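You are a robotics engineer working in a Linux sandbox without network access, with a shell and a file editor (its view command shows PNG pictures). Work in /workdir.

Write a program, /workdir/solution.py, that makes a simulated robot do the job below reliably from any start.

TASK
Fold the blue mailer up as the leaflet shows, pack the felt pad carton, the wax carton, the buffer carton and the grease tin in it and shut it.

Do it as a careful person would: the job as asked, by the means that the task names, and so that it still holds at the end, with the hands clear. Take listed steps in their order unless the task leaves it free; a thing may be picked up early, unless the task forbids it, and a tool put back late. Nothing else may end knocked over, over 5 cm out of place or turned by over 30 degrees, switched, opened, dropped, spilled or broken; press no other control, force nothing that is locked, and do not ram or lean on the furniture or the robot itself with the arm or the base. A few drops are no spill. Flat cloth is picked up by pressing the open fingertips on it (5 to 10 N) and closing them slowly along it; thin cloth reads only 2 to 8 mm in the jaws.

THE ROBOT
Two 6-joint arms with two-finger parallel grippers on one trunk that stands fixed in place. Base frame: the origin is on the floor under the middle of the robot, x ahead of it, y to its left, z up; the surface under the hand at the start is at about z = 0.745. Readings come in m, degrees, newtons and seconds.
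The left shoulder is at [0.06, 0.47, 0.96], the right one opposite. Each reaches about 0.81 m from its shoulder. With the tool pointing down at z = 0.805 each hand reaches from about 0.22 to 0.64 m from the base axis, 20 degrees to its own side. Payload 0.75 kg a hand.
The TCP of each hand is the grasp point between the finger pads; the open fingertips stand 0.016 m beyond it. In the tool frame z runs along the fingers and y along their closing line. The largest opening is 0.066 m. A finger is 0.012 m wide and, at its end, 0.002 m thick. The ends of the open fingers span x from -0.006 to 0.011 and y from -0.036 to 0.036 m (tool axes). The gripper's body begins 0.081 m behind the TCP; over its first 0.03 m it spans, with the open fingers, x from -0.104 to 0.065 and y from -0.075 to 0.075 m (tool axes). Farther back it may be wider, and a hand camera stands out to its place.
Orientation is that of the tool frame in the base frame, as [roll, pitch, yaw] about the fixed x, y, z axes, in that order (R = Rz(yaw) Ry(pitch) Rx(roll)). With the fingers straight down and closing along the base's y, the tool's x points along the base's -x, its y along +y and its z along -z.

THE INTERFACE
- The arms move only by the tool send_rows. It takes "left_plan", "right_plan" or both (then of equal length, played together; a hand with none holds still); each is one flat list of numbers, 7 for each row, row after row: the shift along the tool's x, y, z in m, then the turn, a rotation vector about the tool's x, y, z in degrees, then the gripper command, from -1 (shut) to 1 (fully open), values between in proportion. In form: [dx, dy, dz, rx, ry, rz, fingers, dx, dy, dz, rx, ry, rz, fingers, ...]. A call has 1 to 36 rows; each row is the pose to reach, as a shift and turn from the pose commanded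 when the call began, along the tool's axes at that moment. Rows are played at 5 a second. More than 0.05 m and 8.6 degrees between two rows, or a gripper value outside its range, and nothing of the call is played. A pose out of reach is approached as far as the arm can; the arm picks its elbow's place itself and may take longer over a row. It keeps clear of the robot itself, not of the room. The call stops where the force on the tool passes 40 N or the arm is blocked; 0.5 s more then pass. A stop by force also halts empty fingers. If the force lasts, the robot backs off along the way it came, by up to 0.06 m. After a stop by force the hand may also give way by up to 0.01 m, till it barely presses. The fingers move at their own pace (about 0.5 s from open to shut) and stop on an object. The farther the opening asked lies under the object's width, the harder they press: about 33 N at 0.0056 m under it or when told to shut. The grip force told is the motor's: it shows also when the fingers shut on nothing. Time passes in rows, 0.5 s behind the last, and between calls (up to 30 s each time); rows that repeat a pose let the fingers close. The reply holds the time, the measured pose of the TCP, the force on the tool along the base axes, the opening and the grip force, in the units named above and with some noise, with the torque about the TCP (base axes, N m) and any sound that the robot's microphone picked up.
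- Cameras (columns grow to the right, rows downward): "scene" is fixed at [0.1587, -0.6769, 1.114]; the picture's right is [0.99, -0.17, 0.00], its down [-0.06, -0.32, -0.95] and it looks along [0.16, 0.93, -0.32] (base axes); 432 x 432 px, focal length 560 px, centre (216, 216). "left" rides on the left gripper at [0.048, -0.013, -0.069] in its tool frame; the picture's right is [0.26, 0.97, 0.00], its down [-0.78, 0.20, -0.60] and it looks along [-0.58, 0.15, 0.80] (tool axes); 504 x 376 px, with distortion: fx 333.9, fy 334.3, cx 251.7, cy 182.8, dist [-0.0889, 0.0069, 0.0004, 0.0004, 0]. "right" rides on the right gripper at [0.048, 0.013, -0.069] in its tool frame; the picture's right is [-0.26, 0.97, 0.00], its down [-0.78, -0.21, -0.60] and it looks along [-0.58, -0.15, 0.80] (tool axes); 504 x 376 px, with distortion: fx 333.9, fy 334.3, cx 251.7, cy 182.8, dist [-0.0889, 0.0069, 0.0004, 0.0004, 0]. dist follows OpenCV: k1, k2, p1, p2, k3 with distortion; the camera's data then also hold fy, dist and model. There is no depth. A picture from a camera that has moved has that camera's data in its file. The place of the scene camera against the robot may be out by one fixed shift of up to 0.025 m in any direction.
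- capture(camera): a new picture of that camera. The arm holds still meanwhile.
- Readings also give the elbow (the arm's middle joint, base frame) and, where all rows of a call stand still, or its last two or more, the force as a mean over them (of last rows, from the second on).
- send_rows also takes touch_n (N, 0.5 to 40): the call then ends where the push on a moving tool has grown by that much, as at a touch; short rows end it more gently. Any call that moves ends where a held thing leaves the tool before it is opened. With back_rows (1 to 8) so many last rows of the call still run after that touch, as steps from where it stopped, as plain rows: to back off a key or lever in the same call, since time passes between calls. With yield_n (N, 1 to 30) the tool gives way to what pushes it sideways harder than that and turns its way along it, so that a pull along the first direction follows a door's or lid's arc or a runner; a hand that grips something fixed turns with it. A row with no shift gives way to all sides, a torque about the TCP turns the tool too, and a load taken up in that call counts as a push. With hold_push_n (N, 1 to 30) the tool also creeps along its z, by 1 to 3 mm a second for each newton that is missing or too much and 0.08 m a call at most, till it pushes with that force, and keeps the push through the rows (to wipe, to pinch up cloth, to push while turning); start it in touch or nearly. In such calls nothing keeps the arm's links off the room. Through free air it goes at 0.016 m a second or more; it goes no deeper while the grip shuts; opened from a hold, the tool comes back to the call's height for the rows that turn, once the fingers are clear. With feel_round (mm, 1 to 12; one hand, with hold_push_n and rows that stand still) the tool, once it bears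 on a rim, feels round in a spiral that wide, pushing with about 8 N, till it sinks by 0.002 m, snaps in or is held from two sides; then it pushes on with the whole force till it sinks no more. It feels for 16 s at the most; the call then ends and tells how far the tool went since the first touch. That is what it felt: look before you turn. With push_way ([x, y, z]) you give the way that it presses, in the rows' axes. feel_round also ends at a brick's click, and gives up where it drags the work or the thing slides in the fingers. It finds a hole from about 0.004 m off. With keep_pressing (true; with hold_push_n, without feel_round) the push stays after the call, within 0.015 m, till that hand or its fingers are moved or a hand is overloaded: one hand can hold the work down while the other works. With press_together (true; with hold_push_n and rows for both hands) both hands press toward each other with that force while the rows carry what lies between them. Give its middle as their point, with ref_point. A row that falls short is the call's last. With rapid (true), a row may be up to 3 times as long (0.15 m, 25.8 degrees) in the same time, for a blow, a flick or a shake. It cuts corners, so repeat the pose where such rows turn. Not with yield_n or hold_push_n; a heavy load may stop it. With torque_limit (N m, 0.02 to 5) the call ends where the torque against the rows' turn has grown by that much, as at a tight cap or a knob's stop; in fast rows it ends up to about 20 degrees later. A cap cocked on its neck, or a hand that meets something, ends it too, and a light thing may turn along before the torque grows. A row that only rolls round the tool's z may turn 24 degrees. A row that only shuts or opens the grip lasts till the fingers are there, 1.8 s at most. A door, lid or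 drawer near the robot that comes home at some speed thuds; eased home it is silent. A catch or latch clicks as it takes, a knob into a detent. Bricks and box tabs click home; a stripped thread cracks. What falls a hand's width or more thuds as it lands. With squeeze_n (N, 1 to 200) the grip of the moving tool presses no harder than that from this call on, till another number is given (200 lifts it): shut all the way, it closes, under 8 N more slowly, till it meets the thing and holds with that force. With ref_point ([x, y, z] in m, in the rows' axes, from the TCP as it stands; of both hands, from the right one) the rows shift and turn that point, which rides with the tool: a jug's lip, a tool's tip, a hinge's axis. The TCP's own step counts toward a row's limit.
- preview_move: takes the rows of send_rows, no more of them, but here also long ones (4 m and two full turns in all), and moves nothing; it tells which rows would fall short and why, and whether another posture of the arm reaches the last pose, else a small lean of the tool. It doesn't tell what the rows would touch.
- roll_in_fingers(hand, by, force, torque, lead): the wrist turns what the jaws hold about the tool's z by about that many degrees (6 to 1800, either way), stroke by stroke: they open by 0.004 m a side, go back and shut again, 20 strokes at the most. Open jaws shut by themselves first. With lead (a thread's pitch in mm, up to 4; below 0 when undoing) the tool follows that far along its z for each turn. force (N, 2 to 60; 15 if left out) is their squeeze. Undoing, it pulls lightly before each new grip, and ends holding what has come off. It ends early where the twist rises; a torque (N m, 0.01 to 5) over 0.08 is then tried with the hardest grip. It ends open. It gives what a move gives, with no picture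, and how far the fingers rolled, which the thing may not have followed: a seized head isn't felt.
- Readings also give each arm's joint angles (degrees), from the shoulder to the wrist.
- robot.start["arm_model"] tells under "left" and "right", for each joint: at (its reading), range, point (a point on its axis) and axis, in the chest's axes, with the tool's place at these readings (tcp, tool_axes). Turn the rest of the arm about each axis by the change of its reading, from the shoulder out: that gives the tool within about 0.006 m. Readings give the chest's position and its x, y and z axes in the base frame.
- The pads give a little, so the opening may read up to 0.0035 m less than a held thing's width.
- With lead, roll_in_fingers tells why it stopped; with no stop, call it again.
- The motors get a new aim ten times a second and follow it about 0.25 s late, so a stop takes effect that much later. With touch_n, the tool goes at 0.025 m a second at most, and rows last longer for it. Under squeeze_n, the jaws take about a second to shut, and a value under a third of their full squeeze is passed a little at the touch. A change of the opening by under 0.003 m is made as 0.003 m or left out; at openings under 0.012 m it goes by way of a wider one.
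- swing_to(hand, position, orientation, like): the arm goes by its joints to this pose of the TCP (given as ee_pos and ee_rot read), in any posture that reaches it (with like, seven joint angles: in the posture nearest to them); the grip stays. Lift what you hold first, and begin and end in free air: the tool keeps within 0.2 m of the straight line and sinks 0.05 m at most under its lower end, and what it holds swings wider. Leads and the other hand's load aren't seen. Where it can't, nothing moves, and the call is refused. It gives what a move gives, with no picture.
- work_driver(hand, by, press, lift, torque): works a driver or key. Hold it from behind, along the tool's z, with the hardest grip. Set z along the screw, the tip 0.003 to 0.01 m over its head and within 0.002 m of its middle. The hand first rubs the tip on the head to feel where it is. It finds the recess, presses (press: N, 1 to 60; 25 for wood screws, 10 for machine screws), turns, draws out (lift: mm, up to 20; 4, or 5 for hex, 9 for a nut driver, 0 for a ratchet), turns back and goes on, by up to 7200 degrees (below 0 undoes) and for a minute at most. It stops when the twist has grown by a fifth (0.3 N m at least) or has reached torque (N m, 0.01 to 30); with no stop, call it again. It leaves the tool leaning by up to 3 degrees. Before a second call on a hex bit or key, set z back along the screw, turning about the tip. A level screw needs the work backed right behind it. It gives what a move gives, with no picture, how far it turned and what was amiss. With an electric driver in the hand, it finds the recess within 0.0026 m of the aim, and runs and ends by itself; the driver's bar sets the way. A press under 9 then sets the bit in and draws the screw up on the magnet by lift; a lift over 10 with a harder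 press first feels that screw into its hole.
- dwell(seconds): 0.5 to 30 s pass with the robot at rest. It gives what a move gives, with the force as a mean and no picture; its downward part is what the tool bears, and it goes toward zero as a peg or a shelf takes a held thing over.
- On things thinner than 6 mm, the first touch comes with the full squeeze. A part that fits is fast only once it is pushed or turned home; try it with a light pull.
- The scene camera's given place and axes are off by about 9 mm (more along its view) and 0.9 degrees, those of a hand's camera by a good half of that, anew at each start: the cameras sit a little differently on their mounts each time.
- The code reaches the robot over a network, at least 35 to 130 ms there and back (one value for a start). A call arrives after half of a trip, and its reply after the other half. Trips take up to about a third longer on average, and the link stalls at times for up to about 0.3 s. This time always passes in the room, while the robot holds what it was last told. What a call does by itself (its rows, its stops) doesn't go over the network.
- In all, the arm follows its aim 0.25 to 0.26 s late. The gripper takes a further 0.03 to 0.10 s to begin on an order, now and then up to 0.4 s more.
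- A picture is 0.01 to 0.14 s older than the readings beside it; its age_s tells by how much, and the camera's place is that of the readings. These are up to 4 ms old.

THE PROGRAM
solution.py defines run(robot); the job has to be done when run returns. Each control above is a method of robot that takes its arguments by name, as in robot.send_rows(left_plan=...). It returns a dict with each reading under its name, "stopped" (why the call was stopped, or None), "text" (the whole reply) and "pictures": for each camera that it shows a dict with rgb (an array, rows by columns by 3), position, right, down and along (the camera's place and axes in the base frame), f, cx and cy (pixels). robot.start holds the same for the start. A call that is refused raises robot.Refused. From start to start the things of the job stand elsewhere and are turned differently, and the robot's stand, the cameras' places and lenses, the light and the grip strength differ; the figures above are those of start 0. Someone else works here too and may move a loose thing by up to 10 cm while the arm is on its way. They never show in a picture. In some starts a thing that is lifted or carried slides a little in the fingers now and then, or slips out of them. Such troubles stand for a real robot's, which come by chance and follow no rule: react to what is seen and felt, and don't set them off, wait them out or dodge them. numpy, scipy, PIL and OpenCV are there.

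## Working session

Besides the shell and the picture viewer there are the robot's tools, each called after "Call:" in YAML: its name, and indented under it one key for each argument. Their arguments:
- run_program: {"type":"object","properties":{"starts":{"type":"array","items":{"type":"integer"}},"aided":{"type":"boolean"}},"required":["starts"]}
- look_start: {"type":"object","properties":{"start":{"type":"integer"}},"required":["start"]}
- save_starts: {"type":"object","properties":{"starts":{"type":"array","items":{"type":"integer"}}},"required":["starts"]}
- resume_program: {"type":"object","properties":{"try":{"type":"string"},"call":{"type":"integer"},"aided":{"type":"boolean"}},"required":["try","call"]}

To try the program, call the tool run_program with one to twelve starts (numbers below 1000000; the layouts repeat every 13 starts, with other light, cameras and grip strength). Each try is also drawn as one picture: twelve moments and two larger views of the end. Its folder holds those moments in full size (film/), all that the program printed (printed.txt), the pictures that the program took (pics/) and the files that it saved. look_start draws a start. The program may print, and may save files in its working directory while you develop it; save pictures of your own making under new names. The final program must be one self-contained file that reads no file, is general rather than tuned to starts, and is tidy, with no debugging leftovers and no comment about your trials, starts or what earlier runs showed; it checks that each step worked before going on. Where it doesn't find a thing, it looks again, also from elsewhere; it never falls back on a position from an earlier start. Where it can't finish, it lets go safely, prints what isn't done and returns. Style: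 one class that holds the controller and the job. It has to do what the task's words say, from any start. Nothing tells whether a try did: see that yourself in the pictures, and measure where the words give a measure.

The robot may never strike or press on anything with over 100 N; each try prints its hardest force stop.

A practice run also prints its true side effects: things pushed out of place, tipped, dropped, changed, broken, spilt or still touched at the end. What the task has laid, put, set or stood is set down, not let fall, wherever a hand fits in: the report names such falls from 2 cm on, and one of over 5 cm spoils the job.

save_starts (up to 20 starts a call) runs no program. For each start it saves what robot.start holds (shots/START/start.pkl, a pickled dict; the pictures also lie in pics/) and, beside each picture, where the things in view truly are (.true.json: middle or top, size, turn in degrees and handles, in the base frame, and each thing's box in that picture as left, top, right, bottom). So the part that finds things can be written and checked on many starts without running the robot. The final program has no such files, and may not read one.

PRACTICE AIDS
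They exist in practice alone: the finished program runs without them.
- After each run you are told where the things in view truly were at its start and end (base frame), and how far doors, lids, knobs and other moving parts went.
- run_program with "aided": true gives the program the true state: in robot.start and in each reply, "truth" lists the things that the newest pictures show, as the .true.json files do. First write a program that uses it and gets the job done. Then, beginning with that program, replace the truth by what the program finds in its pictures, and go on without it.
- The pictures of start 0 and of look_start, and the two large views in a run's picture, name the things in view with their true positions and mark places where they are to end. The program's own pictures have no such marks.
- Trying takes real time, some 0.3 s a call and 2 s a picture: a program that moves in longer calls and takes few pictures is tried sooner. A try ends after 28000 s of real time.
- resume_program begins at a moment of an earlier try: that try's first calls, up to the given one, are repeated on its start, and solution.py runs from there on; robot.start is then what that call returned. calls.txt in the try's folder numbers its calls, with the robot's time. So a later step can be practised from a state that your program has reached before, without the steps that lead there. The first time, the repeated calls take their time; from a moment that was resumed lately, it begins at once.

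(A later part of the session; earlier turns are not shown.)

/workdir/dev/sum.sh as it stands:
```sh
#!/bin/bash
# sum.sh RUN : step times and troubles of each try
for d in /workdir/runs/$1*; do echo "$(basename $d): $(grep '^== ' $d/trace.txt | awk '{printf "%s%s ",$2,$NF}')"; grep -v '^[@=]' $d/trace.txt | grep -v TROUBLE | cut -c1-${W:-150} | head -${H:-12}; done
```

Call:
run_program:
  starts: [2,3,7,8]
  aided: true

```text
start 2: the program ran to its end; ended at 1202 s after 634 calls; force stops 0; side effects: spares box front is still touched; picture: runs/114_start2/film.png
truly, at the start (base frame, m): blue mailer middle [0.316, 0.228, 0.746], turned -72.0 degrees; felt pad carton middle [0.39, -0.311, 0.763], turned -180.0 degrees; blue mailer inside top [0.32, 0.23, 0.748], turned -72.0 degrees; wax carton middle [0.39, -0.243, 0.763], turned -180.0 degrees; buffer carton middle [0.39, -0.177, 0.763], turned -180.0 degrees; grease tin middle [0.348, -0.107, 0.763], turned -180.0 degrees; spares board middle [0.39, -0.213, 0.749], turned -180.0 degrees; blue mailer right outer wall middle [0.359, 0.099, 0.746], turned to 0.0 degrees (shut 90.0, open 0.0); blue mailer right front ear middle [0.268, 0.078, 0.746], turned to -0.0 degrees (shut 90.0, open 0.0); blue mailer right wall top middle [0.37, 0.065, 0.746], turned to 0.0 degrees (shut 90.0, open 0.0); blue mailer front wall middle [0.227, 0.199, 0.746], turned to 0.0 degrees (shut 90.0, open 0.0); blue mailer right back ear middle [0.444, 0.137, 0.746], turned to 0.0 degrees (shut 90.0, open 0.0); blue mailer right inner wall middle [0.381, 0.032, 0.746], turned to 0.0 degrees (shut 90.0, open 0.0); blue mailer back wall middle [0.405, 0.258, 0.746], turned to -0.0 degrees (shut 90.0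, open 0.0); blue mailer right lid wing middle [0.53, 0.177, 0.746], turned to 0.0 degrees (shut 90.0, open 0.0); blue mailer left outer wall middle [0.273, 0.357, 0.746], turned to 0.0 degrees (shut 90.0, open 0.0)
truly, at the end (base frame, m): blue mailer middle [0.391, 0.141, 0.747], turned -57.0 degrees; felt pad carton middle [0.39, -0.355, 0.763], turned 179.0 degrees; blue mailer inside top [0.394, 0.143, 0.748], turned -57.0 degrees; wax carton middle [0.392, -0.287, 0.763], turned 179.0 degrees; buffer carton middle [0.393, -0.221, 0.763], turned 179.0 degrees; grease tin middle [0.353, -0.15, 0.763], turned 179.0 degrees; blue mailer front wall middle [0.339, 0.108, 0.779], turned to 89.3 degrees (shut 90.0, open 0.0); blue mailer left outer wall middle [0.317, 0.256, 0.747], turned to 1.6 degrees (shut 90.0, open 0.0); blue mailer left back ear middle [0.369, 0.257, 0.783], turned to 69.7 degrees (shut 90.0, open 0.0); blue mailer back wall middle [0.45, 0.179, 0.778], turned to 74.8 degrees (shut 90.0, open 0.0); blue mailer right front ear middle [0.416, 0.038, 0.778], turned to 89.4 degrees (shut 90.0, open 0.0); blue mailer left wall top middle [0.298, 0.286, 0.748], turned to 0.0 degrees (shut 90.0, open 0.0); blue mailer right inner wall middle [0.453, 0.044, 0.816], turned to 83.1 degrees (shut 90.0, open 0.0); blue mailer lid middle [0.47, 0.192, 0.867], turned to 0.6 degrees (shut 90.0, open 0.0); blue mailer right outer wall middle [0.457, 0.037, 0.772], turned to 52.0 degrees (shut 90.0, open 0.0); blue mailer left lid wing middle [0.406, 0.289, 0.868], turned to 1.2 degrees (shut 90.0, open 0.0)
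truly, parts that move: blue mailer right outer wall turns from 90 (shut) to 0 (open) degrees: 0 at the start, 0 to 91.1 on the way, 52 at the end; blue mailer right front ear turns from 90 (shut) to 0 (open) degrees: -0 at the start, -10 to 171.8 on the way, 89.4 at the end; blue mailer right wall top turns from 90 (shut) to 0 (open) degrees: 0 at the start, -6.2 to 114.5 on the way, 22.6 at the end; blue mailer front wall turns from 90 (shut) to 0 (open) degrees: 0 at the start, 0 to 148.5 on the way, 89.3 at the end; blue mailer right back ear turns from 90 (shut) to 0 (open) degrees: 0 at the start, -9.3 to 146 on the way, 86.1 at the end; blue mailer right inner wall turns from 90 (shut) to 0 (open) degrees: 0 at the start, -0.6 to 139.3 on the way, 83.1 at the end; blue mailer back wall turns from 90 (shut) to 0 (open) degrees: -0 at the start, -0 to 147.2 on the way, 74.8 at the end; blue mailer right lid wing turns from 90 (shut) to 0 (open) degrees: 0 at the start, -1.6 to 6.9 on the way, 6.9 at the end
 M391,141,33 fw=89 bw=75 riw=83 row=52

start 3: the program ran to its end; ended at 1096 s after 578 calls; force stops 2, the hardest at 40 N; side effects: spares kit was pushed out of place; spares box front is still touched; picture: runs/114_start3/film.png
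truly, at the start (base frame, m): blue mailer middle [0.377, 0.241, 0.746], turned -101.0 degrees; felt pad carton middle [0.452, -0.258, 0.763], turned -140.0 degrees; blue mailer inside top [0.381, 0.24, 0.748], turned -101.0 degrees; wax carton middle [0.408, -0.206, 0.763], turned -140.0 degrees; buffer carton middle [0.366, -0.156, 0.763], turned -140.0 degrees; grease tin middle [0.288, -0.129, 0.763], turned -140.0 degrees; spares board middle [0.389, -0.183, 0.749], turned -140.0 degrees; blue mailer right front ear middle [0.261, 0.134, 0.746], turned to -0.0 degrees (shut 90.0, open 0.0); blue mailer right wall top middle [0.343, 0.072, 0.746], turned to 0.0 degrees (shut 90.0, open 0.0); blue mailer right inner wall middle [0.336, 0.038, 0.746], turned to 0.0 degrees (shut 90.0, open 0.0); blue mailer right outer wall middle [0.35, 0.107, 0.746], turned to 0.0 degrees (shut 90.0, open 0.0); blue mailer front wall middle [0.285, 0.259, 0.746], turned to 0.0 degrees (shut 90.0, open 0.0); blue mailer right back ear middle [0.442, 0.097, 0.746], turned to 0.0 degrees (shut 90.0, open 0.0); blue mailer back wall middle [0.469, 0.222, 0.746], turned to -0.0 degrees (shut 90.0, open 0.0); blue mailer right lid wing middle [0.537, 0.09, 0.746], turned to 0.0 degrees (shut 90.0, open 0.0); blue mailer left front ear middle [0.311, 0.384, 0.746], turned to -0.0 degrees (shut 90.0, open 0.0)
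truly, at the end (base frame, m): blue mailer middle [0.372, 0.13, 0.747], turned -64.0 degrees; felt pad carton middle [0.463, -0.339, 0.763], turned -134.0 degrees; blue mailer inside top [0.376, 0.132, 0.748], turned -64.0 degrees; buffer carton middle [0.367, -0.245, 0.763], turned -134.0 degrees; grease tin middle [0.288, -0.226, 0.763], turned -135.0 degrees; blue mailer front wall middle [0.317, 0.103, 0.779], turned to 88.8 degrees (shut 90.0, open 0.0); blue mailer left front ear middle [0.296, 0.208, 0.778], turned to 84.1 degrees (shut 90.0, open 0.0); blue mailer left back ear middle [0.357, 0.246, 0.778], turned to 68.2 degrees (shut 90.0, open 0.0); blue mailer left outer wall middle [0.313, 0.253, 0.747], turned to 1.3 degrees (shut 90.0, open 0.0); blue mailer back wall middle [0.429, 0.158, 0.779], turned to 88.2 degrees (shut 90.0, open 0.0); blue mailer right front ear middle [0.385, 0.025, 0.778], turned to 89.6 degrees (shut 90.0, open 0.0); blue mailer left wall top middle [0.297, 0.285, 0.748], turned to 0.1 degrees (shut 90.0, open 0.0); blue mailer lid middle [0.432, 0.16, 0.871], turned to -0.8 degrees (shut 90.0, open 0.0); blue mailer right inner wall middle [0.415, 0.044, 0.781], turned to 105.6 degrees (shut 90.0, open 0.0); blue mailer right wall top middle [0.416, 0.04, 0.813], turned to 73.5 degrees (shut 90.0, open 0.0); blue mailer left lid wing middle [0.381, 0.264, 0.872], turned to 1.2 degrees (shut 90.0, open 0.0)
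truly, parts that move: blue mailer right front ear turns from 90 (shut) to 0 (open) degrees: -0 at the start, -9.8 to 172 on the way, 89.6 at the end; blue mailer right wall top turns from 90 (shut) to 0 (open) degrees: 0 at the start, 0 to 101.3 on the way, 73.5 at the end; blue mailer right inner wall turns from 90 (shut) to 0 (open) degrees: 0 at the start, -0.1 to 122.4 on the way, 105.6 at the end; blue mailer right outer wall turns from 90 (shut) to 0 (open) degrees: 0 at the start, 0 to 90.4 on the way, 89.8 at the end; blue mailer front wall turns from 90 (shut) to 0 (open) degrees: 0 at the start, 0 to 148.2 on the way, 88.8 at the end; blue mailer right back ear turns from 90 (shut) to 0 (open) degrees: 0 at the start, -10.2 to 145.8 on the way, 89.6 at the end; blue mailer back wall turns from 90 (shut) to 0 (open) degrees: -0 at the start, -0 to 147.7 on the way, 88.2 at the end; blue mailer right lid wing turns from 90 (shut) to 0 (open) degrees: 0 at the start, -0.9 to 5.4 on the way, 5.4 at the end
 M372,130,26

start 7: the program ran to its end; ended at 968 s after 498 calls; force stops 1, the hardest at 42 N; side effects: spares kit was pushed out of place; picture: runs/114_start7/film.png
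truly, at the start (base frame, m): blue mailer middle [0.34, 0.239, 0.746], turned -85.0 degrees; felt pad carton middle [0.499, -0.268, 0.763], turned -147.0 degrees; blue mailer inside top [0.344, 0.239, 0.748], turned -85.0 degrees; wax carton middle [0.462, -0.211, 0.763], turned -147.0 degrees; buffer carton middle [0.425, -0.156, 0.763], turned -147.0 degrees; grease tin middle [0.352, -0.12, 0.763], turned -147.0 degrees; blue mailer right outer wall middle [0.352, 0.104, 0.746], turned to 0.0 degrees (shut 90.0, open 0.0); blue mailer right wall top middle [0.355, 0.068, 0.746], turned to 0.0 degrees (shut 90.0, open 0.0); blue mailer right front ear middle [0.259, 0.104, 0.746], turned to -0.0 degrees (shut 90.0, open 0.0); blue mailer right inner wall middle [0.358, 0.033, 0.746], turned to 0.0 degrees (shut 90.0, open 0.0); blue mailer right back ear middle [0.444, 0.12, 0.746], turned to 0.0 degrees (shut 90.0, open 0.0); blue mailer front wall middle [0.247, 0.231, 0.746], turned to 0.0 degrees (shut 90.0, open 0.0); blue mailer back wall middle [0.434, 0.247, 0.746], turned to -0.0 degrees (shut 90.0, open 0.0); spares board middle [0.445, -0.186, 0.749], turned -147.0 degrees; blue mailer right lid wing middle [0.537, 0.14, 0.746], turned to 0.0 degrees (shut 90.0, open 0.0); blue mailer lid middle [0.526, 0.255, 0.746], turned to -0.0 degrees (shut 90.0, open 0.0)
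truly, at the end (base frame, m): blue mailer middle [0.356, 0.102, 0.763], turned -76.0 degrees; felt pad carton middle [0.501, -0.357, 0.763], turned -146.0 degrees; blue mailer inside top [0.36, 0.104, 0.764], turned -76.0 degrees; wax carton middle [0.463, -0.301, 0.763], turned -146.0 degrees; buffer carton middle [0.426, -0.246, 0.763], turned -146.0 degrees; grease tin middle [0.351, -0.212, 0.763], turned -146.0 degrees; blue mailer tuck flap middle [0.471, 0.165, 0.964], turned to 0.0 degrees (shut 90.0, open 0.0); blue mailer left lid wing middle [0.42, 0.256, 0.863], turned to 1.1 degrees (shut 90.0, open 0.0); blue mailer lid middle [0.448, 0.145, 0.88], turned to 0.4 degrees (shut 90.0, open 0.0); blue mailer left back ear middle [0.373, 0.223, 0.783], turned to 73.3 degrees (shut 90.0, open 0.0); blue mailer left front ear middle [0.29, 0.196, 0.782], turned to 84.7 degrees (shut 90.0, open 0.0); blue mailer back wall middle [0.424, 0.125, 0.793], turned to 71.8 degrees (shut 90.0, open 0.0); blue mailer right lid wing middle [0.476, 0.034, 0.899], turned to 1.3 degrees (shut 90.0, open 0.0); blue mailer left outer wall middle [0.323, 0.233, 0.747], turned to 10.4 degrees (shut 90.0, open 0.0); blue mailer left wall top middle [0.314, 0.268, 0.748], turned to 1.1 degrees (shut 90.0, open 0.0); blue mailer left inner wall middle [0.306, 0.302, 0.75], turned to 0.2 degrees (shut 90.0, open 0.0)
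truly, parts that move: blue mailer right outer wall turns from 90 (shut) to 0 (open) degrees: 0 at the start, -127.8 to 76.9 on the way, -39.6 at the end; blue mailer right wall top turns from 90 (shut) to 0 (open) degrees: 0 at the start, 0 to 158.3 on the way, 81.4 at the end; blue mailer right front ear turns from 90 (shut) to 0 (open) degrees: -0 at the start, -9.5 to 166.8 on the way, 92.1 at the end; blue mailer right inner wall turns from 90 (shut) to 0 (open) degrees: 0 at the start, -1.3 to 7 on the way, 1.2 at the end; blue mailer right back ear turns from 90 (shut) to 0 (open) degrees: 0 at the start, -9 to 146.3 on the way, 70.9 at the end; blue mailer front wall turns from 90 (shut) to 0 (open) degrees: 0 at the start, 0 to 148 on the way, 78.6 at the end; blue mailer back wall turns from 90 (shut) to 0 (open) degrees: -0 at the start, -0 to 146.9 on the way, 71.8 at the end; blue mailer right lid wing turns from 90 (shut) to 0 (open) degrees: 0 at the start, 0 to 3 on the way, 1.3 at the end
 M356,102,14 t9 bw=72

start 8: the program ran to its end; ended at 992 s after 536 calls; force stops 0; side effects: none; picture: runs/114_start8/film.png
truly, at the start (base frame, m): blue mailer middle [0.322, 0.092, 0.746], turned -75.0 degrees; felt pad carton middle [0.477, -0.218, 0.763], turned -23.0 degrees; blue mailer inside top [0.326, 0.093, 0.748], turned -75.0 degrees; wax carton middle [0.45, -0.281, 0.763], turned -23.0 degrees; buffer carton middle [0.425, -0.341, 0.763], turned -23.0 degrees; grease tin middle [0.436, -0.422, 0.763], turned -23.0 degrees; spares board middle [0.439, -0.308, 0.749], turned -23.0 degrees; blue mailer front wall middle [0.231, 0.068, 0.746], turned to 0.0 degrees (shut 90.0, open 0.0); blue mailer right front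 ear middle [0.265, -0.055, 0.746], turned to -0.0 degrees (shut 90.0, open 0.0); blue mailer right outer wall middle [0.357, -0.04, 0.746], turned to 0.0 degrees (shut 90.0, open 0.0); blue mailer right inner wall middle [0.375, -0.108, 0.746], turned to 0.0 degrees (shut 90.0, open 0.0); blue mailer right wall top middle [0.366, -0.074, 0.746], turned to 0.0 degrees (shut 90.0, open 0.0); blue mailer back wall middle [0.413, 0.116, 0.746], turned to -0.0 degrees (shut 90.0, open 0.0); blue mailer right back ear middle [0.444, -0.008, 0.746], turned to 0.0 degrees (shut 90.0, open 0.0); blue mailer left front ear middle [0.2, 0.191, 0.746], turned to -0.0 degrees (shut 90.0, open 0.0); blue mailer left outer wall middle [0.287, 0.223, 0.746], turned to 0.0 degrees (shut 90.0, open 0.0)
truly, at the end (base frame, m): blue mailer middle [0.414, 0.137, 0.746], turned -44.0 degrees; felt pad carton middle [0.477, -0.218, 0.763], turned -23.0 degrees; blue mailer inside top [0.417, 0.14, 0.748], turned -44.0 degrees; wax carton middle [0.45, -0.281, 0.763], turned -23.0 degrees; buffer carton middle [0.425, -0.341, 0.763], turned -23.0 degrees; grease tin middle [0.436, -0.422, 0.763], turned -23.0 degrees; blue mailer tuck flap middle [0.504, 0.23, 0.949], turned to 0.1 degrees (shut 90.0, open 0.0); blue mailer left lid wing middle [0.401, 0.291, 0.866], turned to 1.2 degrees (shut 90.0, open 0.0); blue mailer lid middle [0.484, 0.21, 0.865], turned to -0.0 degrees (shut 90.0, open 0.0); blue mailer right inner wall middle [0.499, 0.054, 0.815], turned to 70.4 degrees (shut 90.0, open 0.0); blue mailer right front ear middle [0.458, 0.037, 0.783], turned to 87.5 degrees (shut 90.0, open 0.0); blue mailer right wall top middle [0.519, 0.034, 0.798], turned to 35.9 degrees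 (shut 90.0, open 0.0); blue mailer right lid wing middle [0.568, 0.128, 0.866], turned to 1.2 degrees (shut 90.0, open 0.0); blue mailer front wall middle [0.366, 0.088, 0.778], turned to 78.5 degrees (shut 90.0, open 0.0); blue mailer left back ear middle [0.366, 0.252, 0.784], turned to 59.1 degrees (shut 90.0, open 0.0); blue mailer back wall middle [0.464, 0.189, 0.777], turned to 71.4 degrees (shut 90.0, open 0.0)
truly, parts that move: blue mailer front wall turns from 90 (shut) to 0 (open) degrees: 0 at the start, 0 to 148.2 on the way, 78.5 at the end; blue mailer right front ear turns from 90 (shut) to 0 (open) degrees: -0 at the start, -9.4 to 170.4 on the way, 87.5 at the end; blue mailer right outer wall turns from 90 (shut) to 0 (open) degrees: 0 at the start, 0 to 90.4 on the way, 47.4 at the end; blue mailer right inner wall turns from 90 (shut) to 0 (open) degrees: 0 at the start, -0.6 to 123 on the way, 70.4 at the end; blue mailer right wall top turns from 90 (shut) to 0 (open) degrees: 0 at the start, 0 to 110.5 on the way, 35.9 at the end; blue mailer back wall turns from 90 (shut) to 0 (open) degrees: -0 at the start, -0 to 148 on the way, 71.4 at the end; blue mailer right back ear turns from 90 (shut) to 0 (open) degrees: 0 at the start, -9.9 to 145.3 on the way, 89.9 at the end; blue mailer left front ear turns from 90 (shut) to 0 (open) degrees: -0 at the start, -34.5 to 162.3 on the way, 83.7 at the end
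 M414,137,46 rwt=36 fw=78 bw=71
```

```bash
cd /workdir; dev/sum.sh 114; for s in 2 3; do echo start $s; awk '/^== 6 /,0' runs/114_start$s/trace.txt | cut -c1-135 | head -42; done
```

```text
114_start2: -1@0 0@266 1@367 2@504 3@578 4@605 5@670 6@698 7@727 8@766 
ERR no success in 4 tries
 M391,141,33 fw=89 bw=75 riw=83 row=52
114_start3: -1@0 0@266 1@386 2@524 3@600 4@622 5@675 6@705 7@735 8@777 
right side locked: the right arm was stopped: stopped in row 25 (right hand): the force on the tool passed its limit at 40 N (the readings are from af
   at lock_side:1528 roll_side:1185 follow:1721 follow:370 play:1718 play:328
right side locked: the right arm was stopped: stopped in row 29 (right hand): the force on the tool passed its limit at 40 N (the readings are from af
   at lock_side:1528 roll_side:1185 follow:1721 follow:370 play:1718 play:328
right side locked: the left arm cannot follow its way
   at lock_side:1518 bring:1405 drag:944 follow:1721 follow:369
ERR no success in 4 tries
 M372,130,26
114_start7: -1@0 0@281 1@380 2@520 3@584 4@607 5@669 6@695 7@724 8@766 
front wall up: the left arm was stopped: stopped in row 5 (left hand): the force on the tool passed its limit at 42 N (the readings are from after the
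   at raise_wall:1484 shift_blank:1457 turn_blank:996 follow:1721 follow:370 play:1718 play:328
right side locked: the mailer is not made out
   at lock_side:1520 secure:1386 survey:781
ERR the mailer is not made out
 M356,102,14 t9 bw=72
114_start8: -1@0 0@261 1@360 2@474 3@539 4@562 5@620 6@644 7@670 8@711 
right side locked: the mailer has been moved
   at lock_side:1535 clamp:929 approach:894
right side locked: the right arm cannot reach there
   at lock_side:1528 roll_side:1183 choose:1755 choose:423
right side locked: the left arm cannot follow its way
   at lock_side:1518 bring:1405 drag:944 follow:1721 follow:369
ERR no success in 4 tries
 M414,137,46 rwt=36 fw=78 bw=71
start 2
== 6 right side raised @698
@705 obs26 0.09 407,185,10 e0,1,1
@713.7 raised l -63,26,64 e -1,-0,0 F 4,-4,-4 w2.3  M406,183,10 t6 fw=85 low=4 rfe=89 bw=58
@715.4 under r -28,-197,40 e 2,-1,3 F -6,-5,1 w65.9  M407,184,10 t6 row=1 rbe=75
@727 obs27 0.07 408,184,10 e0,0,0 bw=59 row=36 rwt=1? riw=1?
== 7 right side creased @727
@736 obs28 0.10 371,82,16 e1,-1,-0
@753.7 pinch r 10,-123,62 e 0,0,0 F 1,-1,-0 w2.3  M370,82,16 fw=90 row=71 rbe=79 rw=1 low=0
@757.7 stamped r 10,-167,9 e -0,3,6 F -14,-11,17 w2.1  M370,82,15 rwt=114 riw=5 row=4 rfe=93 rbe=77
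@766 obs29 0.09 371,83,16 e0,1,-0 bw=58 row=25 rwt=66? riw=-7?
== 8 right side locked @766
@773 obs30 0.11 378,126,27 e1,1,1 rwt=67(60) riw=-7(0)
@782 obs31 0.10 377,123,27 e-0,-0,1 fw=79? rwt=68(60) riw=-7(0)
@791.6 pinch l 43,112,58 e -0,-1,1 F -2,4,2 w1.9  M382,120,29 t1 lbe=71 lw=1 riw=0 fw=79
@796 obs32 0.37 378,125,28 e-10,3,-4 lbe=75(70) low=0(10) rwt=67(60) riw=-7(0)
@799 obs33 0.32 382,133,32 e-6,11,0 lbe=75(69) low=0(10) row=32? riw=-6(0)
@803 obs34 0.28 384,132,34 e-4,10,2 lbe=76(69) low=0(10) riw=-7(0)
@818 obs35 0.23 387,130,34 e-0,5,1 lbe=75(69) low=0(10) row=50? rwt=42? riw=-6(0)
@840.1 rolled r 13,-93,67 e 24,-2,53 F -14,-9,26 w59.9  M396,141,39 riw=98 rwt=18 row=71 rfe=169 rbe=107
@853 obs36 0.22 405,145,42 e9,3,3 fw=82(92) bw=86? rfe=91(167) rbe=78(92) row=87(74) rwt=60(17) riw=118(96)
@864 obs37 0.26 401,141,41 e4,-1,2 fw=87(92) bw=85(80) rfe=91(166) rbe=78(90) row=84(77) rwt=60(16) riw=118(96)
@869.6 pinch l -65,26,50 e -2,1,2 F -1,4,5 w2.5  M397,143,39 rwt=15 fw=92 row=78 bw=79
@875.6 sq200 rock6 r -19,-97,75 e 2,-3,5 F 11,2,5 w0.0  M398,143,39 riw=77 rwt=31 row=68 bw=75
@878.4 sq14 rock4 r -19,-97,74 e 2,-3,5 F 13,3,3 w0.0  M398,143,39
@879.8 sq14 rock-7 r -20,-100,75 e 2,-6,5 F -10,-5,8 w0.0  M398,143,39 row=65
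@881.1 sq14 rock-5 r -19,-99,74 e 3,-5,5 F -10,-4,10 w0.0 
@882.3 sq14 rock-4 r -19,-99,75 e 2,-5,5 F -9,-5,11 w0.0 
@883.7 sq14 rock6 r -19,-96,75 e 2,-2,5 F 14,4,4 w0.0  row=68
@886.6 sq9 rock5 r -20,-96,75 e 2,-3,5 F 13,3,4 w0.0 
@887.8 sq9 rock-5 r -20,-100,75 e 2,-6,5 F -11,-5,8 w0.0  rwt=32 row=65 bw=76
@889.0 sq9 rock-5 r -20,-100,74 e 2,-6,5 F -9,-4,10 w0.0 
@890.3 sq9 rock5 r -20,-95,74 e 2,-2,5 F 12,3,5 w0.0  row=68
@897 obs38 0.16 399,143,40 e1,0,1 bw=75 rfe=90(100) rbe=79(86) row=42 rwt=109? riw=57(63)
@904 obs39 0.14 381,134,31 e0,1,-0 rfe=91(100) rbe=79(86) riw=57(63)
@916 obs40 0.17 383,129,31 e1,-0,0 fw=82? riw=57(63)
@930.2 pinch l 34,115,53 e 1,-1,1 F -0,4,2 w2.7  M382,131,30 lbe=73 low=2 bw=72 fw=79
@934 obs41 0.17 383,132,30 e1,1,0 bw=86
@946.5 rolled r -9,-97,18 e 3,-5,4 F -5,-4,8 w15.6  M382,132,30 riw=117 row=90 rfe=90 rwt=55 rbe=90
@956 obs42 0.13 381,135,31 e1,-1,1 rbe=78(90)
@960 obs43 0.25 380,137,31 e-0,1,1 rbe=78(90)
@965.9 pinch l -63,56,48 e -0,1,-0 F -2,6,2 w3.2  M383,138,29 riw=120 rwt=60 fw=82 bw=85
@971.2 sq200 rock6 r -8,-98,17 e 0,0,-0 F 13,7,1 w8.4  M383,138,29
start 3
== 6 right side raised @705
@713 obs27 0.07 408,185,10 e9,0,-0
@721.7 raised l -64,29,64 e -2,-0,1 F 5,-5,-4 w2.3  M398,185,10 t6 fw=84 low=4 rfe=90 bw=60
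@723.5 under r -27,-198,42 e 3,-1,5 F -10,-7,2 w66.0  M398,187,10 t6 row=2 rbe=76
@735 obs28 0.07 408,186,10 e9,0,0 bw=60 row=35 rwt=1? riw=1?
== 7 right side creased @735
@745 obs29 0.11 372,80,15 e10,0,0
@764.6 pinch r 10,-122,61 e -0,0,-0 F 2,0,-1 w2.3  M362,80,15 riw=1 fw=88 row=72 rbe=80 rw=1 low=0
@768.7 stamped r 11,-168,13 e 1,1,10 F -12,-11,20 w2.8  M362,80,16 rwt=101 riw=17 row=7 rfe=96 rbe=76
@777 obs30 0.09 371,81,16 e9,-0,0 bw=60 row=26 rwt=63(54) riw=-2?
== 8 right side locked @777
@784 obs31 0.08 379,122,26 e10,-0,0 riw=-2(4)
@794 obs32 0.09 379,123,26 e10,-0,0 fw=79? rwt=62(54) riw=-2(4)
@806.4 pinch l 41,111,56 e 0,-0,-1 F -2,6,3 w1.8  M377,120,30 t1 lbe=71 lw=1 bw=61 fw=79 riw=4
@811 obs33 0.25 384,138,34 e4,17,2 fw=75(79) lbe=78(71) low=-0(9) riw=-2(4)
@826 obs34 0.15 389,130,34 e11,6,2 fw=72(79) lbe=77(72) low=0(10) row=62? rwt=63? riw=-5(4)
right side locked: the right arm was stopped: stopped in row 25 (right hand): the force on the tool passed its limit at 40 N (the readi
   TROUBLE @841.3  M389,138,39 rwt=72 lbe=70 low=2 row=90 riw=5 rfe=98 rbe=90 rw=-0
   at lock_side:1528 roll_side:1185 follow:1721 follow:370 play:1718 play:328
@859 obs35 0.12 391,145,37 e11,-2,-0 fw=79 bw=75 row=58? rwt=56 riw=-5(4)
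@867 obs36 0.10 390,147,37 e10,-0,0
@871.7 pinch l -60,24,49 e 3,-1,1 F 0,5,4 w2.3  M381,148,37 fw=89 rfe=90 bw=72 row=50 rbe=76
@875 obs37 0.11 392,146,37 e10,-2,-0 row=55(50)
@881 obs38 0.09 381,129,30 e11,-1,0
@894 obs39 0.11 380,127,29 e9,-1,0 fw=81 riw=-4(4)
@908.3 pinch l 33,116,52 e -1,0,-0 F -1,5,3 w1.8  M389,125,38 lbe=61 bw=69 fw=79
@912 obs40 0.28 401,146,45 e11,20,7 lbe=72(63) low=1(9)
right side locked: the right arm was stopped: stopped in row 29 (right hand): the force on the tool passed its limit at 40 N (the readi
   TROUBLE @925.3  M396,140,44 rwt=76 lbe=64 row=90 rbe=90 rfe=99
   at lock_side:1528 roll_side:1185 follow:1721 follow:370 play:1718 play:328
@943 obs41 0.11 393,150,43 e10,-1,1 bw=75? lbe=71(64) row=52 rwt=63(54) riw=-5(4)
@958 obs42 0.11 393,152,42 e10,1,0
@962.6 pinch l -62,41,50 e 1,1,2 F 0,4,3 w2.3  M384,152,42 fw=88 bw=73 rfe=90 row=51
@966 obs43 0.07 394,152,42 e10,1,0 lbe=70(64)
right side locked: the left arm cannot follow its way
   TROUBLE @967.2  M385,152,42
   at lock_side:1518 bring:1405 drag:944 follow:1721 follow:369
@980 obs44 0.09 395,153,42 e10,-0,-0 fw=79 bw=72 row=51? rwt=63? riw=-5(4)
@988 obs45 0.09 394,153,42 e9,-0,-0 riw=-5(4)
@992.6 pinch l -62,27,48 e 1,2,-0 F 0,4,4 w2.1  M385,154,42 fw=89 bw=70 rbe=76
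@996 obs46 0.09 395,154,42 e10,0,0 riw=-5(4)
@1002 obs47 0.06 380,125,28 e9,1,0
```

```bash
cd /workdir && for s in 7 8; do echo start $s; awk '/^== 8 /,0' runs/114_start$s/trace.txt | cut -c1-135 | head -17; done; for s in 0 1 5; do echo start $s; awk '/^== 8 /,0' runs/110_start$s/trace.txt | cut -c1-135 | head -9; done; grep cal runs/114_*/trace.txt | cut -c1-220
```

```text
start 7
== 8 right side locked @766
@773 obs29 0.08 378,128,27 e-2,-0,0
@781 obs30 0.09 377,124,27 e-2,0,0 fw=79? rbe=76(72)
@791.6 pinch l 42,114,55 e -1,-0,-1 F -1,5,3 w1.9  M380,122,27 lbe=71 lw=1 riw=1 fw=79
@796 obs31 0.30 377,140,30 e-7,17,1 low=0(9)
@813 obs32 0.29 375,134,32 e-4,9,2 lfe=84(92) low=0(18) row=1? rwt=55? riw=-1?
@832.0 rolled r -2,-75,49 e 9,16,34 F -14,-8,20 w60.7  M387,130,33 t18 lbe=72 row=-123 low=18 rfe=92 lfe=90 lwt=1 rwt=103 riw=2
@841 obs33 0.27 379,137,33 e-9,6,-0 fw=73 bw=88(75) rbe=79(71) row=89(-124) rwt=60(106) riw=118(1)
@851 obs34 0.39 379,137,32 e-9,6,-1 bw=84(75) low=0(18) rbe=79(71) row=89(-124) rwt=58(106) riw=118(1)
@856.1 pinch l -59,24,48 e 4,-1,-0 F 0,6,4 w1.9  M388,131,33 t18 fw=89 rwt=106 lfe=85 bw=75 lbe=73
@862.0 sq200 rock6 r -3,-83,51 e 3,-7,2 F 10,2,4 w42.7  M389,133,34 t17 row=-126
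@865.4 sq14 rock4 r -4,-85,52 e 3,-9,3 F 5,-0,3 w37.9  rwt=108
@867.3 sq14 rock-7 r -3,-86,53 e 3,-10,5 F -16,-11,10 w39.8 
@869.0 sq14 rock-5 r -3,-86,55 e 3,-10,7 F -17,-12,14 w41.3  rwt=109
@870.2 sq14 rock-4 r -2,-86,56 e 4,-10,8 F -14,-10,14 w41.8  row=-127
@871.6 sq14 rock6 r -1,-90,57 e 6,-14,8 F 4,-1,7 w33.8  M389,134,34 t17
@874.9 sq9 rock5 r 1,-91,56 e 7,-15,8 F 6,-1,6 w31.2  M389,134,35 t17 rwt=111
start 8
== 8 right side locked @711
@718 obs29 0.12 379,125,27 e-1,-3,-1 rbe=78(74)
@726 obs30 0.10 378,120,27 e-2,-2,-1 fw=79? rbe=79(74)
@735.6 pinch l 40,108,58 e -1,-2,1 F -2,5,3 w1.9  M395,116,34 t1 lbe=70 lw=1 riw=1 fw=78 rwt=58
@740 obs31 0.29 389,131,37 e-11,14,0 lbe=80(68) low=0(9) row=30(20)
@755 obs32 0.19 394,126,38 e-6,4,-0 lbe=79(69) low=0(10) row=45? rwt=56 riw=-4(1)
@771.4 rolled r -7,-85,29 e 5,6,15 F -8,-5,11 w50.2  M402,129,40 t8 rfe=125 row=76 low=8 riw=107 rbe=89 rwt=5 fw=87 bw=90
@783 obs33 0.23 399,126,38 e-3,-3,-2 bw=92(87) lbe=79(70) low=0(8) rbe=78(88) row=90(77) rwt=60(4) riw=118(108)
@794 obs34 0.34 411,128,41 e9,-1,1 bw=88(80) lbe=79(70) low=0(8) rbe=78(86) row=86(77) rwt=62(4) riw=121(108)
right side locked: the mailer has been moved
   TROUBLE @794.5  M402,129,39 t7 rfe=88 rbe=86 fw=80 bw=79 lid=1
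   at lock_side:1535 clamp:929 approach:894
@809 obs35 0.13 379,157,37 e-1,-3,0 bw=76 lbe=76(70) row=116? rwt=70(24) riw=124(62)
@812 obs36 0.12 379,157,37 e-1,-3,0 riw=124(62)
@816.6 pinch l -65,53,50 e -1,-2,2 F -1,4,3 w2.4  M379,159,38 fw=89 low=2 bw=72 rbe=75
@820 obs37 0.14 378,155,38 e0,-3,-0 lbe=75(70)
@826 obs38 0.15 380,127,29 e-1,-6,-0 lbe=76(70) riw=128(62)
start 0
== 8 right side locked @708
@715 obs30 0.09 377,124,26 e3,-3,-0
@723 obs31 0.11 377,121,26 e2,-3,-0 fw=78? rbe=78(73)
@733.6 pinch l 44,114,58 e 0,-2,1 F -1,5,3 w1.9  M346,140,11 lbe=88 lw=1 bw=61 lid=-1 fw=78 riw=1
@738 obs32 0.18 350,136,12 e4,-4,1 lbe=72(88)
@756 obs33 0.10 350,136,12 e3,-4,-0 lbe=74(88) row=44? rwt=63? riw=-3?
@767.8 rolled r -6,-99,20 e 6,-7,6 F -9,-14,11 w9.0  M349,141,13 riw=123 row=90 rfe=90 rwt=56 rbe=90 lfe=81 fw=80
@778 obs34 0.12 351,143,12 e2,-6,-1 lfe=81(76) rbe=79(90)
@782 obs35 0.28 351,143,12 e2,-6,-1 lfe=81(76) rbe=79(90)
start 1
== 8 right side locked @782
@788 obs35 0.10 376,126,27 e0,-2,1
@797 obs36 0.09 375,125,27 e-0,0,1 fw=78?
@806.5 pinch l 41,111,57 e -2,-1,0 F -2,5,3 w1.8  M381,121,29 lbe=71 riw=1 fw=79 rwt=60 rfe=88
@810 obs37 0.27 380,135,33 e-7,13,1 lbe=76(70) low=1(10) row=31?
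@825 obs38 0.31 380,134,33 e-8,7,-1 lbe=75(69) low=1(10) row=63? rwt=108(59) riw=-0
@829 obs39 0.28 388,139,36 e0,12,2 lbe=74(69) low=1(10) rbe=78(85) row=64? rwt=42? riw=5?
@846.8 rolled r -11,-101,12 e 1,-9,-2 F 3,-1,4 w8.9  M383,136,33 row=90 riw=113 lbe=76 rfe=90 rbe=90 rwt=67 low=1
@859 obs40 0.09 375,140,35 e1,1,1 rbe=78(90) rwt=60(67) riw=118(113)
start 5
== 8 right side locked @817
@824 obs28 0.11 377,127,27 e-4,0,1 rbe=79(74)
@833 obs29 0.09 377,123,27 e-5,0,0 fw=80? rbe=79(74)
@842.8 pinch l 45,112,58 e 1,-0,0 F -1,6,2 w1.9  M388,121,30 lbe=72 lw=1 bw=58 riw=1 fw=79 rwt=61
@847 obs30 0.27 381,135,33 e-12,13,1 lbe=76(71) low=0(9) row=31?
@863 obs31 0.23 389,140,36 e-4,15,3 lbe=77(71) low=1(10) row=80? rwt=43(60) riw=-10(0)
@880.7 rolled r -9,-102,15 e 3,-11,1 F -1,-3,7 w9.0  M391,135,34 row=90 riw=112 lbe=76 rfe=90 rwt=68 rbe=90 lfe=85 low=2
@895 obs32 0.09 384,137,35 e-4,-0,1 rfe=94(90) rbe=79(90) rwt=60(68) riw=118(112)
@905 obs33 0.21 383,138,35 e-4,1,0 rwt=61(68) riw=119(112)
runs/114_start2/trace.txt:@78 cal s3 l3 l3 l3 l4 r3 r3 r4 r3 s3 [ 0.   1.6  2.3 -0.1  0.4] [-0.1 -1.6  0.3 -0.1  0.3]
runs/114_start2/trace.txt:@266 cal s3 l4 l3 l4 l5 r3 r3 r5 r3 s3 s3 l5 l2 l5 l7 l-3 l-6 l-5 r4 r4 r-5 r-3 r-4 r-4 r-5 s3 [ 0.2  1.5  1.2 -0.2  0.5] [-0.3 -1.5  1.2 -0.2  0.3]
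runs/114_start3/trace.txt:@79 cal s13 l5 l4 l5 l5 r4 r4 r5 r5 s13 [-0.2  0.3  1.6  0.   0.2] [ 0.3 -0.3 -0.6  0.2  0.4]
runs/114_start3/trace.txt:@266 cal s3 l4 l5 l5 l5 r5 r5 r5 r5 s4 s3 l3 l4 l3 l3 l-5 l-3 l-4 r8 r5 r-4 r-4 r-4 r-6 r-6 s2 [0.  0.9 1.3 0.  0.1] [ 0.3 -0.8  1.  -0.2  0.5]
runs/114_start7/trace.txt:@80 cal s3 l4 l4 l3 l6 r3 r4 r5 r3 s3 [ 0.2 -0.5  0.6 -0.1 -0.1] [-0.2  0.6  0.7 -0.3  0.1]
runs/114_start7/trace.txt:@281 cal s3 l4 l4 l3 l6 r3 r4 r5 r3 s3 s3 l5 l2 l3 l-3 l-5 l-5 l-6 r4 r3 r-4 r-4 r-5 r-3 r-4 s3 [-0.  -1.2  0.  -0.1 -0.2] [ 0.1  1.4  1.  -0.4  0.5]
runs/114_start8/trace.txt:@80 cal s3 l3 l5 l3 l4 r4 r3 r4 r4 s3 [-0.3 -0.  -0.1  0.3  0.4] [ 0.2  0.1  1.   0.1 -0.2]
runs/114_start8/trace.txt:@261 cal s3 l3 l5 l3 l4 r4 r4 r6 r4 s3 s3 l6 l5 l4 l-4 l-3 l-5 l-2 r4 r13 r4 r-5 r-4 r-4 r-4 s3 [-0.2 -0.2 -0.1  0.3  0.5] [ 0.4  0.4 -0.1 -0.1 -0.3]
```

```bash
cd /workdir; grep -E "at 100|at end" runs/114_start[23]/trace.txt | cut -c18-150
```

```text
race.txt:@343.1 at 100 l 54,107,49 e 1,2,-1 F 7,-1,13 w1.9  lbe=1 bw=100
race.txt:@351.1 at end l 24,107,31 e 6,3,6 F 4,4,25 w3.4  M337,155,6 lbe=-31 bw=147
race.txt:@481.7 at 100 l -52,107,50 e 1,2,-0 F -13,1,18 w2.1  lfe=1 fw=101
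race.txt:@489.1 at end l -13,106,30 e 4,2,6 F -13,2,29 w2.7  M430,159,-13 lfe=-34 lbe=2 fw=148
race.txt:@362.1 at 100 l 52,105,51 e -0,0,1 F 4,1,18 w1.8  lbe=0 bw=100
race.txt:@370.7 at end l 22,105,30 e 4,1,6 F -0,6,28 w3.5  M325,165,2 lbe=-31 bw=148
race.txt:@500.3 at 100 l -52,107,48 e 1,2,-2 F -14,0,18 w2.1  lfe=1 fw=101
race.txt:@507.8 at end l -14,107,30 e 3,2,6 F -14,2,28 w2.5  M425,158,-13 lfe=-33 lbe=3 fw=148
```

```bash
cd /workdir && awk '/^@965.9/,0' runs/114_start2/trace.txt | cut -c1-125 | head -30; echo; awk '/^@1002/,0' runs/114_start3/trace.txt | cut -c1-125 | head -24; grep -n -i click runs/114_start[23]/calls.txt | head
```

```text
@965.9 pinch l -63,56,48 e -0,1,-0 F -2,6,2 w3.2  M383,138,29 riw=120 rwt=60 fw=82 bw=85
@971.2 sq200 rock6 r -8,-98,17 e 0,0,-0 F 13,7,1 w8.4  M383,138,29
@974.1 sq14 rock4 r -8,-98,17 e -0,1,-0 F 14,7,-0 w9.7  M383,137,29
@975.5 sq14 rock-7 r -10,-99,17 e -1,-0,-1 F -11,-6,7 w8.6  M382,136,29 riw=113 rwt=67 fw=87
@976.7 sq14 rock-5 r -10,-99,16 e -1,-1,-1 F -11,-7,9 w9.1  M382,137,29
@978.4 sq14 rock-4 r -9,-100,16 e -0,-2,-2 F -12,-8,9 w10.8  M383,137,29 riw=111 rwt=69
@980.4 sq14 rock6 r -9,-99,16 e -1,-0,-2 F 14,7,-1 w8.7  riw=112 rwt=68
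@983.2 sq9 rock5 r -9,-99,15 e -1,-0,-2 F 13,7,-0 w8.7  M382,137,29
@984.4 sq9 rock-5 r -10,-99,15 e -2,-1,-2 F -11,-7,6 w8.9  M382,136,29
@986.2 sq9 rock-5 r -9,-100,15 e -1,-1,-3 F -9,-6,9 w10.3  M382,137,29
@987.4 sq9 rock5 r -9,-99,14 e -1,-0,-3 F 12,6,-0 w9.1  M382,137,29 fw=88
@994 obs44 0.08 383,138,29 e1,1,0 bw=76 row=50? rwt=47? riw=46?
@1001 obs45 0.08 378,127,30 e2,1,0
@1014 obs46 0.12 378,123,30 e0,-1,0 fw=82(79) rbe=78(86) rwt=46(22) riw=46(69)
@1026.6 pinch l 34,117,52 e 2,-0,1 F -0,3,3 w2.5  M379,126,29 lbe=72 bw=73 fw=79
@1030 obs47 0.13 381,127,31 e3,1,2
@1044.4 rolled r -7,-98,18 e 5,-7,4 F 1,-1,13 w8.6  M381,130,32 riw=122 rwt=57
@1056 obs48 0.07 381,131,31 e-1,-1,0
@1062 obs49 0.23 381,134,30 e-1,2,-1
@1067.5 pinch l -64,55,47 e -1,0,-1 F -2,4,2 w3.2  M384,133,30 riw=119 rwt=60 fw=82 rw=-2 bw=91
@1072.8 sq200 rock6 r -9,-99,17 e -0,1,-0 F 13,7,1 w8.4  M384,133,30
@1076.1 sq14 rock4 r -10,-99,17 e -1,1,-1 F 12,6,0 w9.3 
@1077.5 sq14 rock-7 r -11,-99,17 e -1,-0,-1 F -10,-6,7 w8.6  M383,132,30 riw=114 rwt=66 fw=87
@1078.8 sq14 rock-5 r -11,-100,16 e -1,-0,-1 F -11,-6,9 w9.1 
@1080.5 sq14 rock-4 r -10,-101,16 e -0,-1,-1 F -11,-8,9 w10.8  M384,132,30 riw=112 rwt=68
@1082.4 sq14 rock6 r -10,-99,16 e -1,-0,-2 F 12,7,0 w8.7 
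@1085.3 sq9 rock5 r -10,-99,15 e -1,0,-2 F 11,6,-0 w8.7  M383,132,30 riw=114 rwt=66
@1086.5 sq9 rock-5 r -12,-100,15 e -2,-1,-2 F -11,-6,6 w8.9  M383,131,29 fw=88
@1088.2 sq9 rock-5 r -11,-100,15 e -1,-1,-3 F -7,-5,8 w10.4  M383,132,30
@1089.9 sq9 rock5 r -11,-100,14 e -2,-0,-3 F 11,6,-1 w8.9  bw=90

@1002 obs47 0.06 380,125,28 e9,1,0
@1014 obs48 0.09 381,122,28 e10,0,0 fw=82(79) riw=-5(4)
@1029.0 pinch l 37,117,54 e 1,-2,1 F -0,5,3 w3.0  M372,124,27 t1 lbe=69 bw=71 fw=79
@1033 obs49 0.09 381,124,27 e10,0,0
@1044.8 rolled r -10,-99,16 e 2,-7,2 F -11,-9,6 w8.7  M372,127,28 row=90 riw=122 rwt=57 rbe=90 low=1
@1054 obs50 0.09 381,131,28 e10,-0,0 rbe=76(90)
@1059 obs51 0.20 381,131,28 e10,0,0 rbe=76(90)
@1064.1 pinch l -64,42,47 e -1,1,-1 F -3,8,2 w3.2  M374,132,26 riw=119 rwt=61 fw=83 rw=5 lbe=68 bw=91
@1069.5 sq200 rock6 r -13,-99,15 e 0,0,-1 F 13,7,-0 w8.3  M374,132,26
@1073.0 sq14 rock4 r -14,-99,15 e -0,0,-1 F 15,8,-1 w9.2 
@1074.4 sq14 rock-7 r -16,-100,15 e -2,-0,-1 F -13,-8,9 w8.5  M373,131,26 riw=111 rwt=69 fw=87
@1076.2 sq14 rock-5 r -16,-101,14 e -2,-1,-1 F -12,-8,9 w9.4  riw=107 rwt=73
@1078.0 sq14 rock-4 r -14,-101,14 e -0,-2,-2 F -12,-9,9 w12.0  M373,132,26 riw=104 rwt=76
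@1079.4 sq14 rock6 r -13,-100,13 e 0,-0,-3 F 14,8,-2 w9.0  M373,132,27
@1082.3 sq9 rock5 r -14,-100,13 e -0,0,-3 F 15,8,-3 w8.7  riw=106 rwt=74 bw=90
@1083.6 sq9 rock-5 r -17,-100,13 e -3,-1,-3 F -11,-7,4 w9.2  M372,130,26 fw=89
@1085.4 sq9 rock-5 r -15,-101,13 e -1,-2,-3 F -4,-5,6 w11.5  M373,131,26
@1087.2 sq9 rock5 r -15,-100,12 e -2,-0,-4 F 16,9,-4 w9.4  M373,131,26 bw=88
@1094 obs52 0.05 381,130,26 e9,0,-0 bw=87 row=91? rwt=112(74) riw=66(106)
ERR no success in 4 tries
 M372,130,26
```

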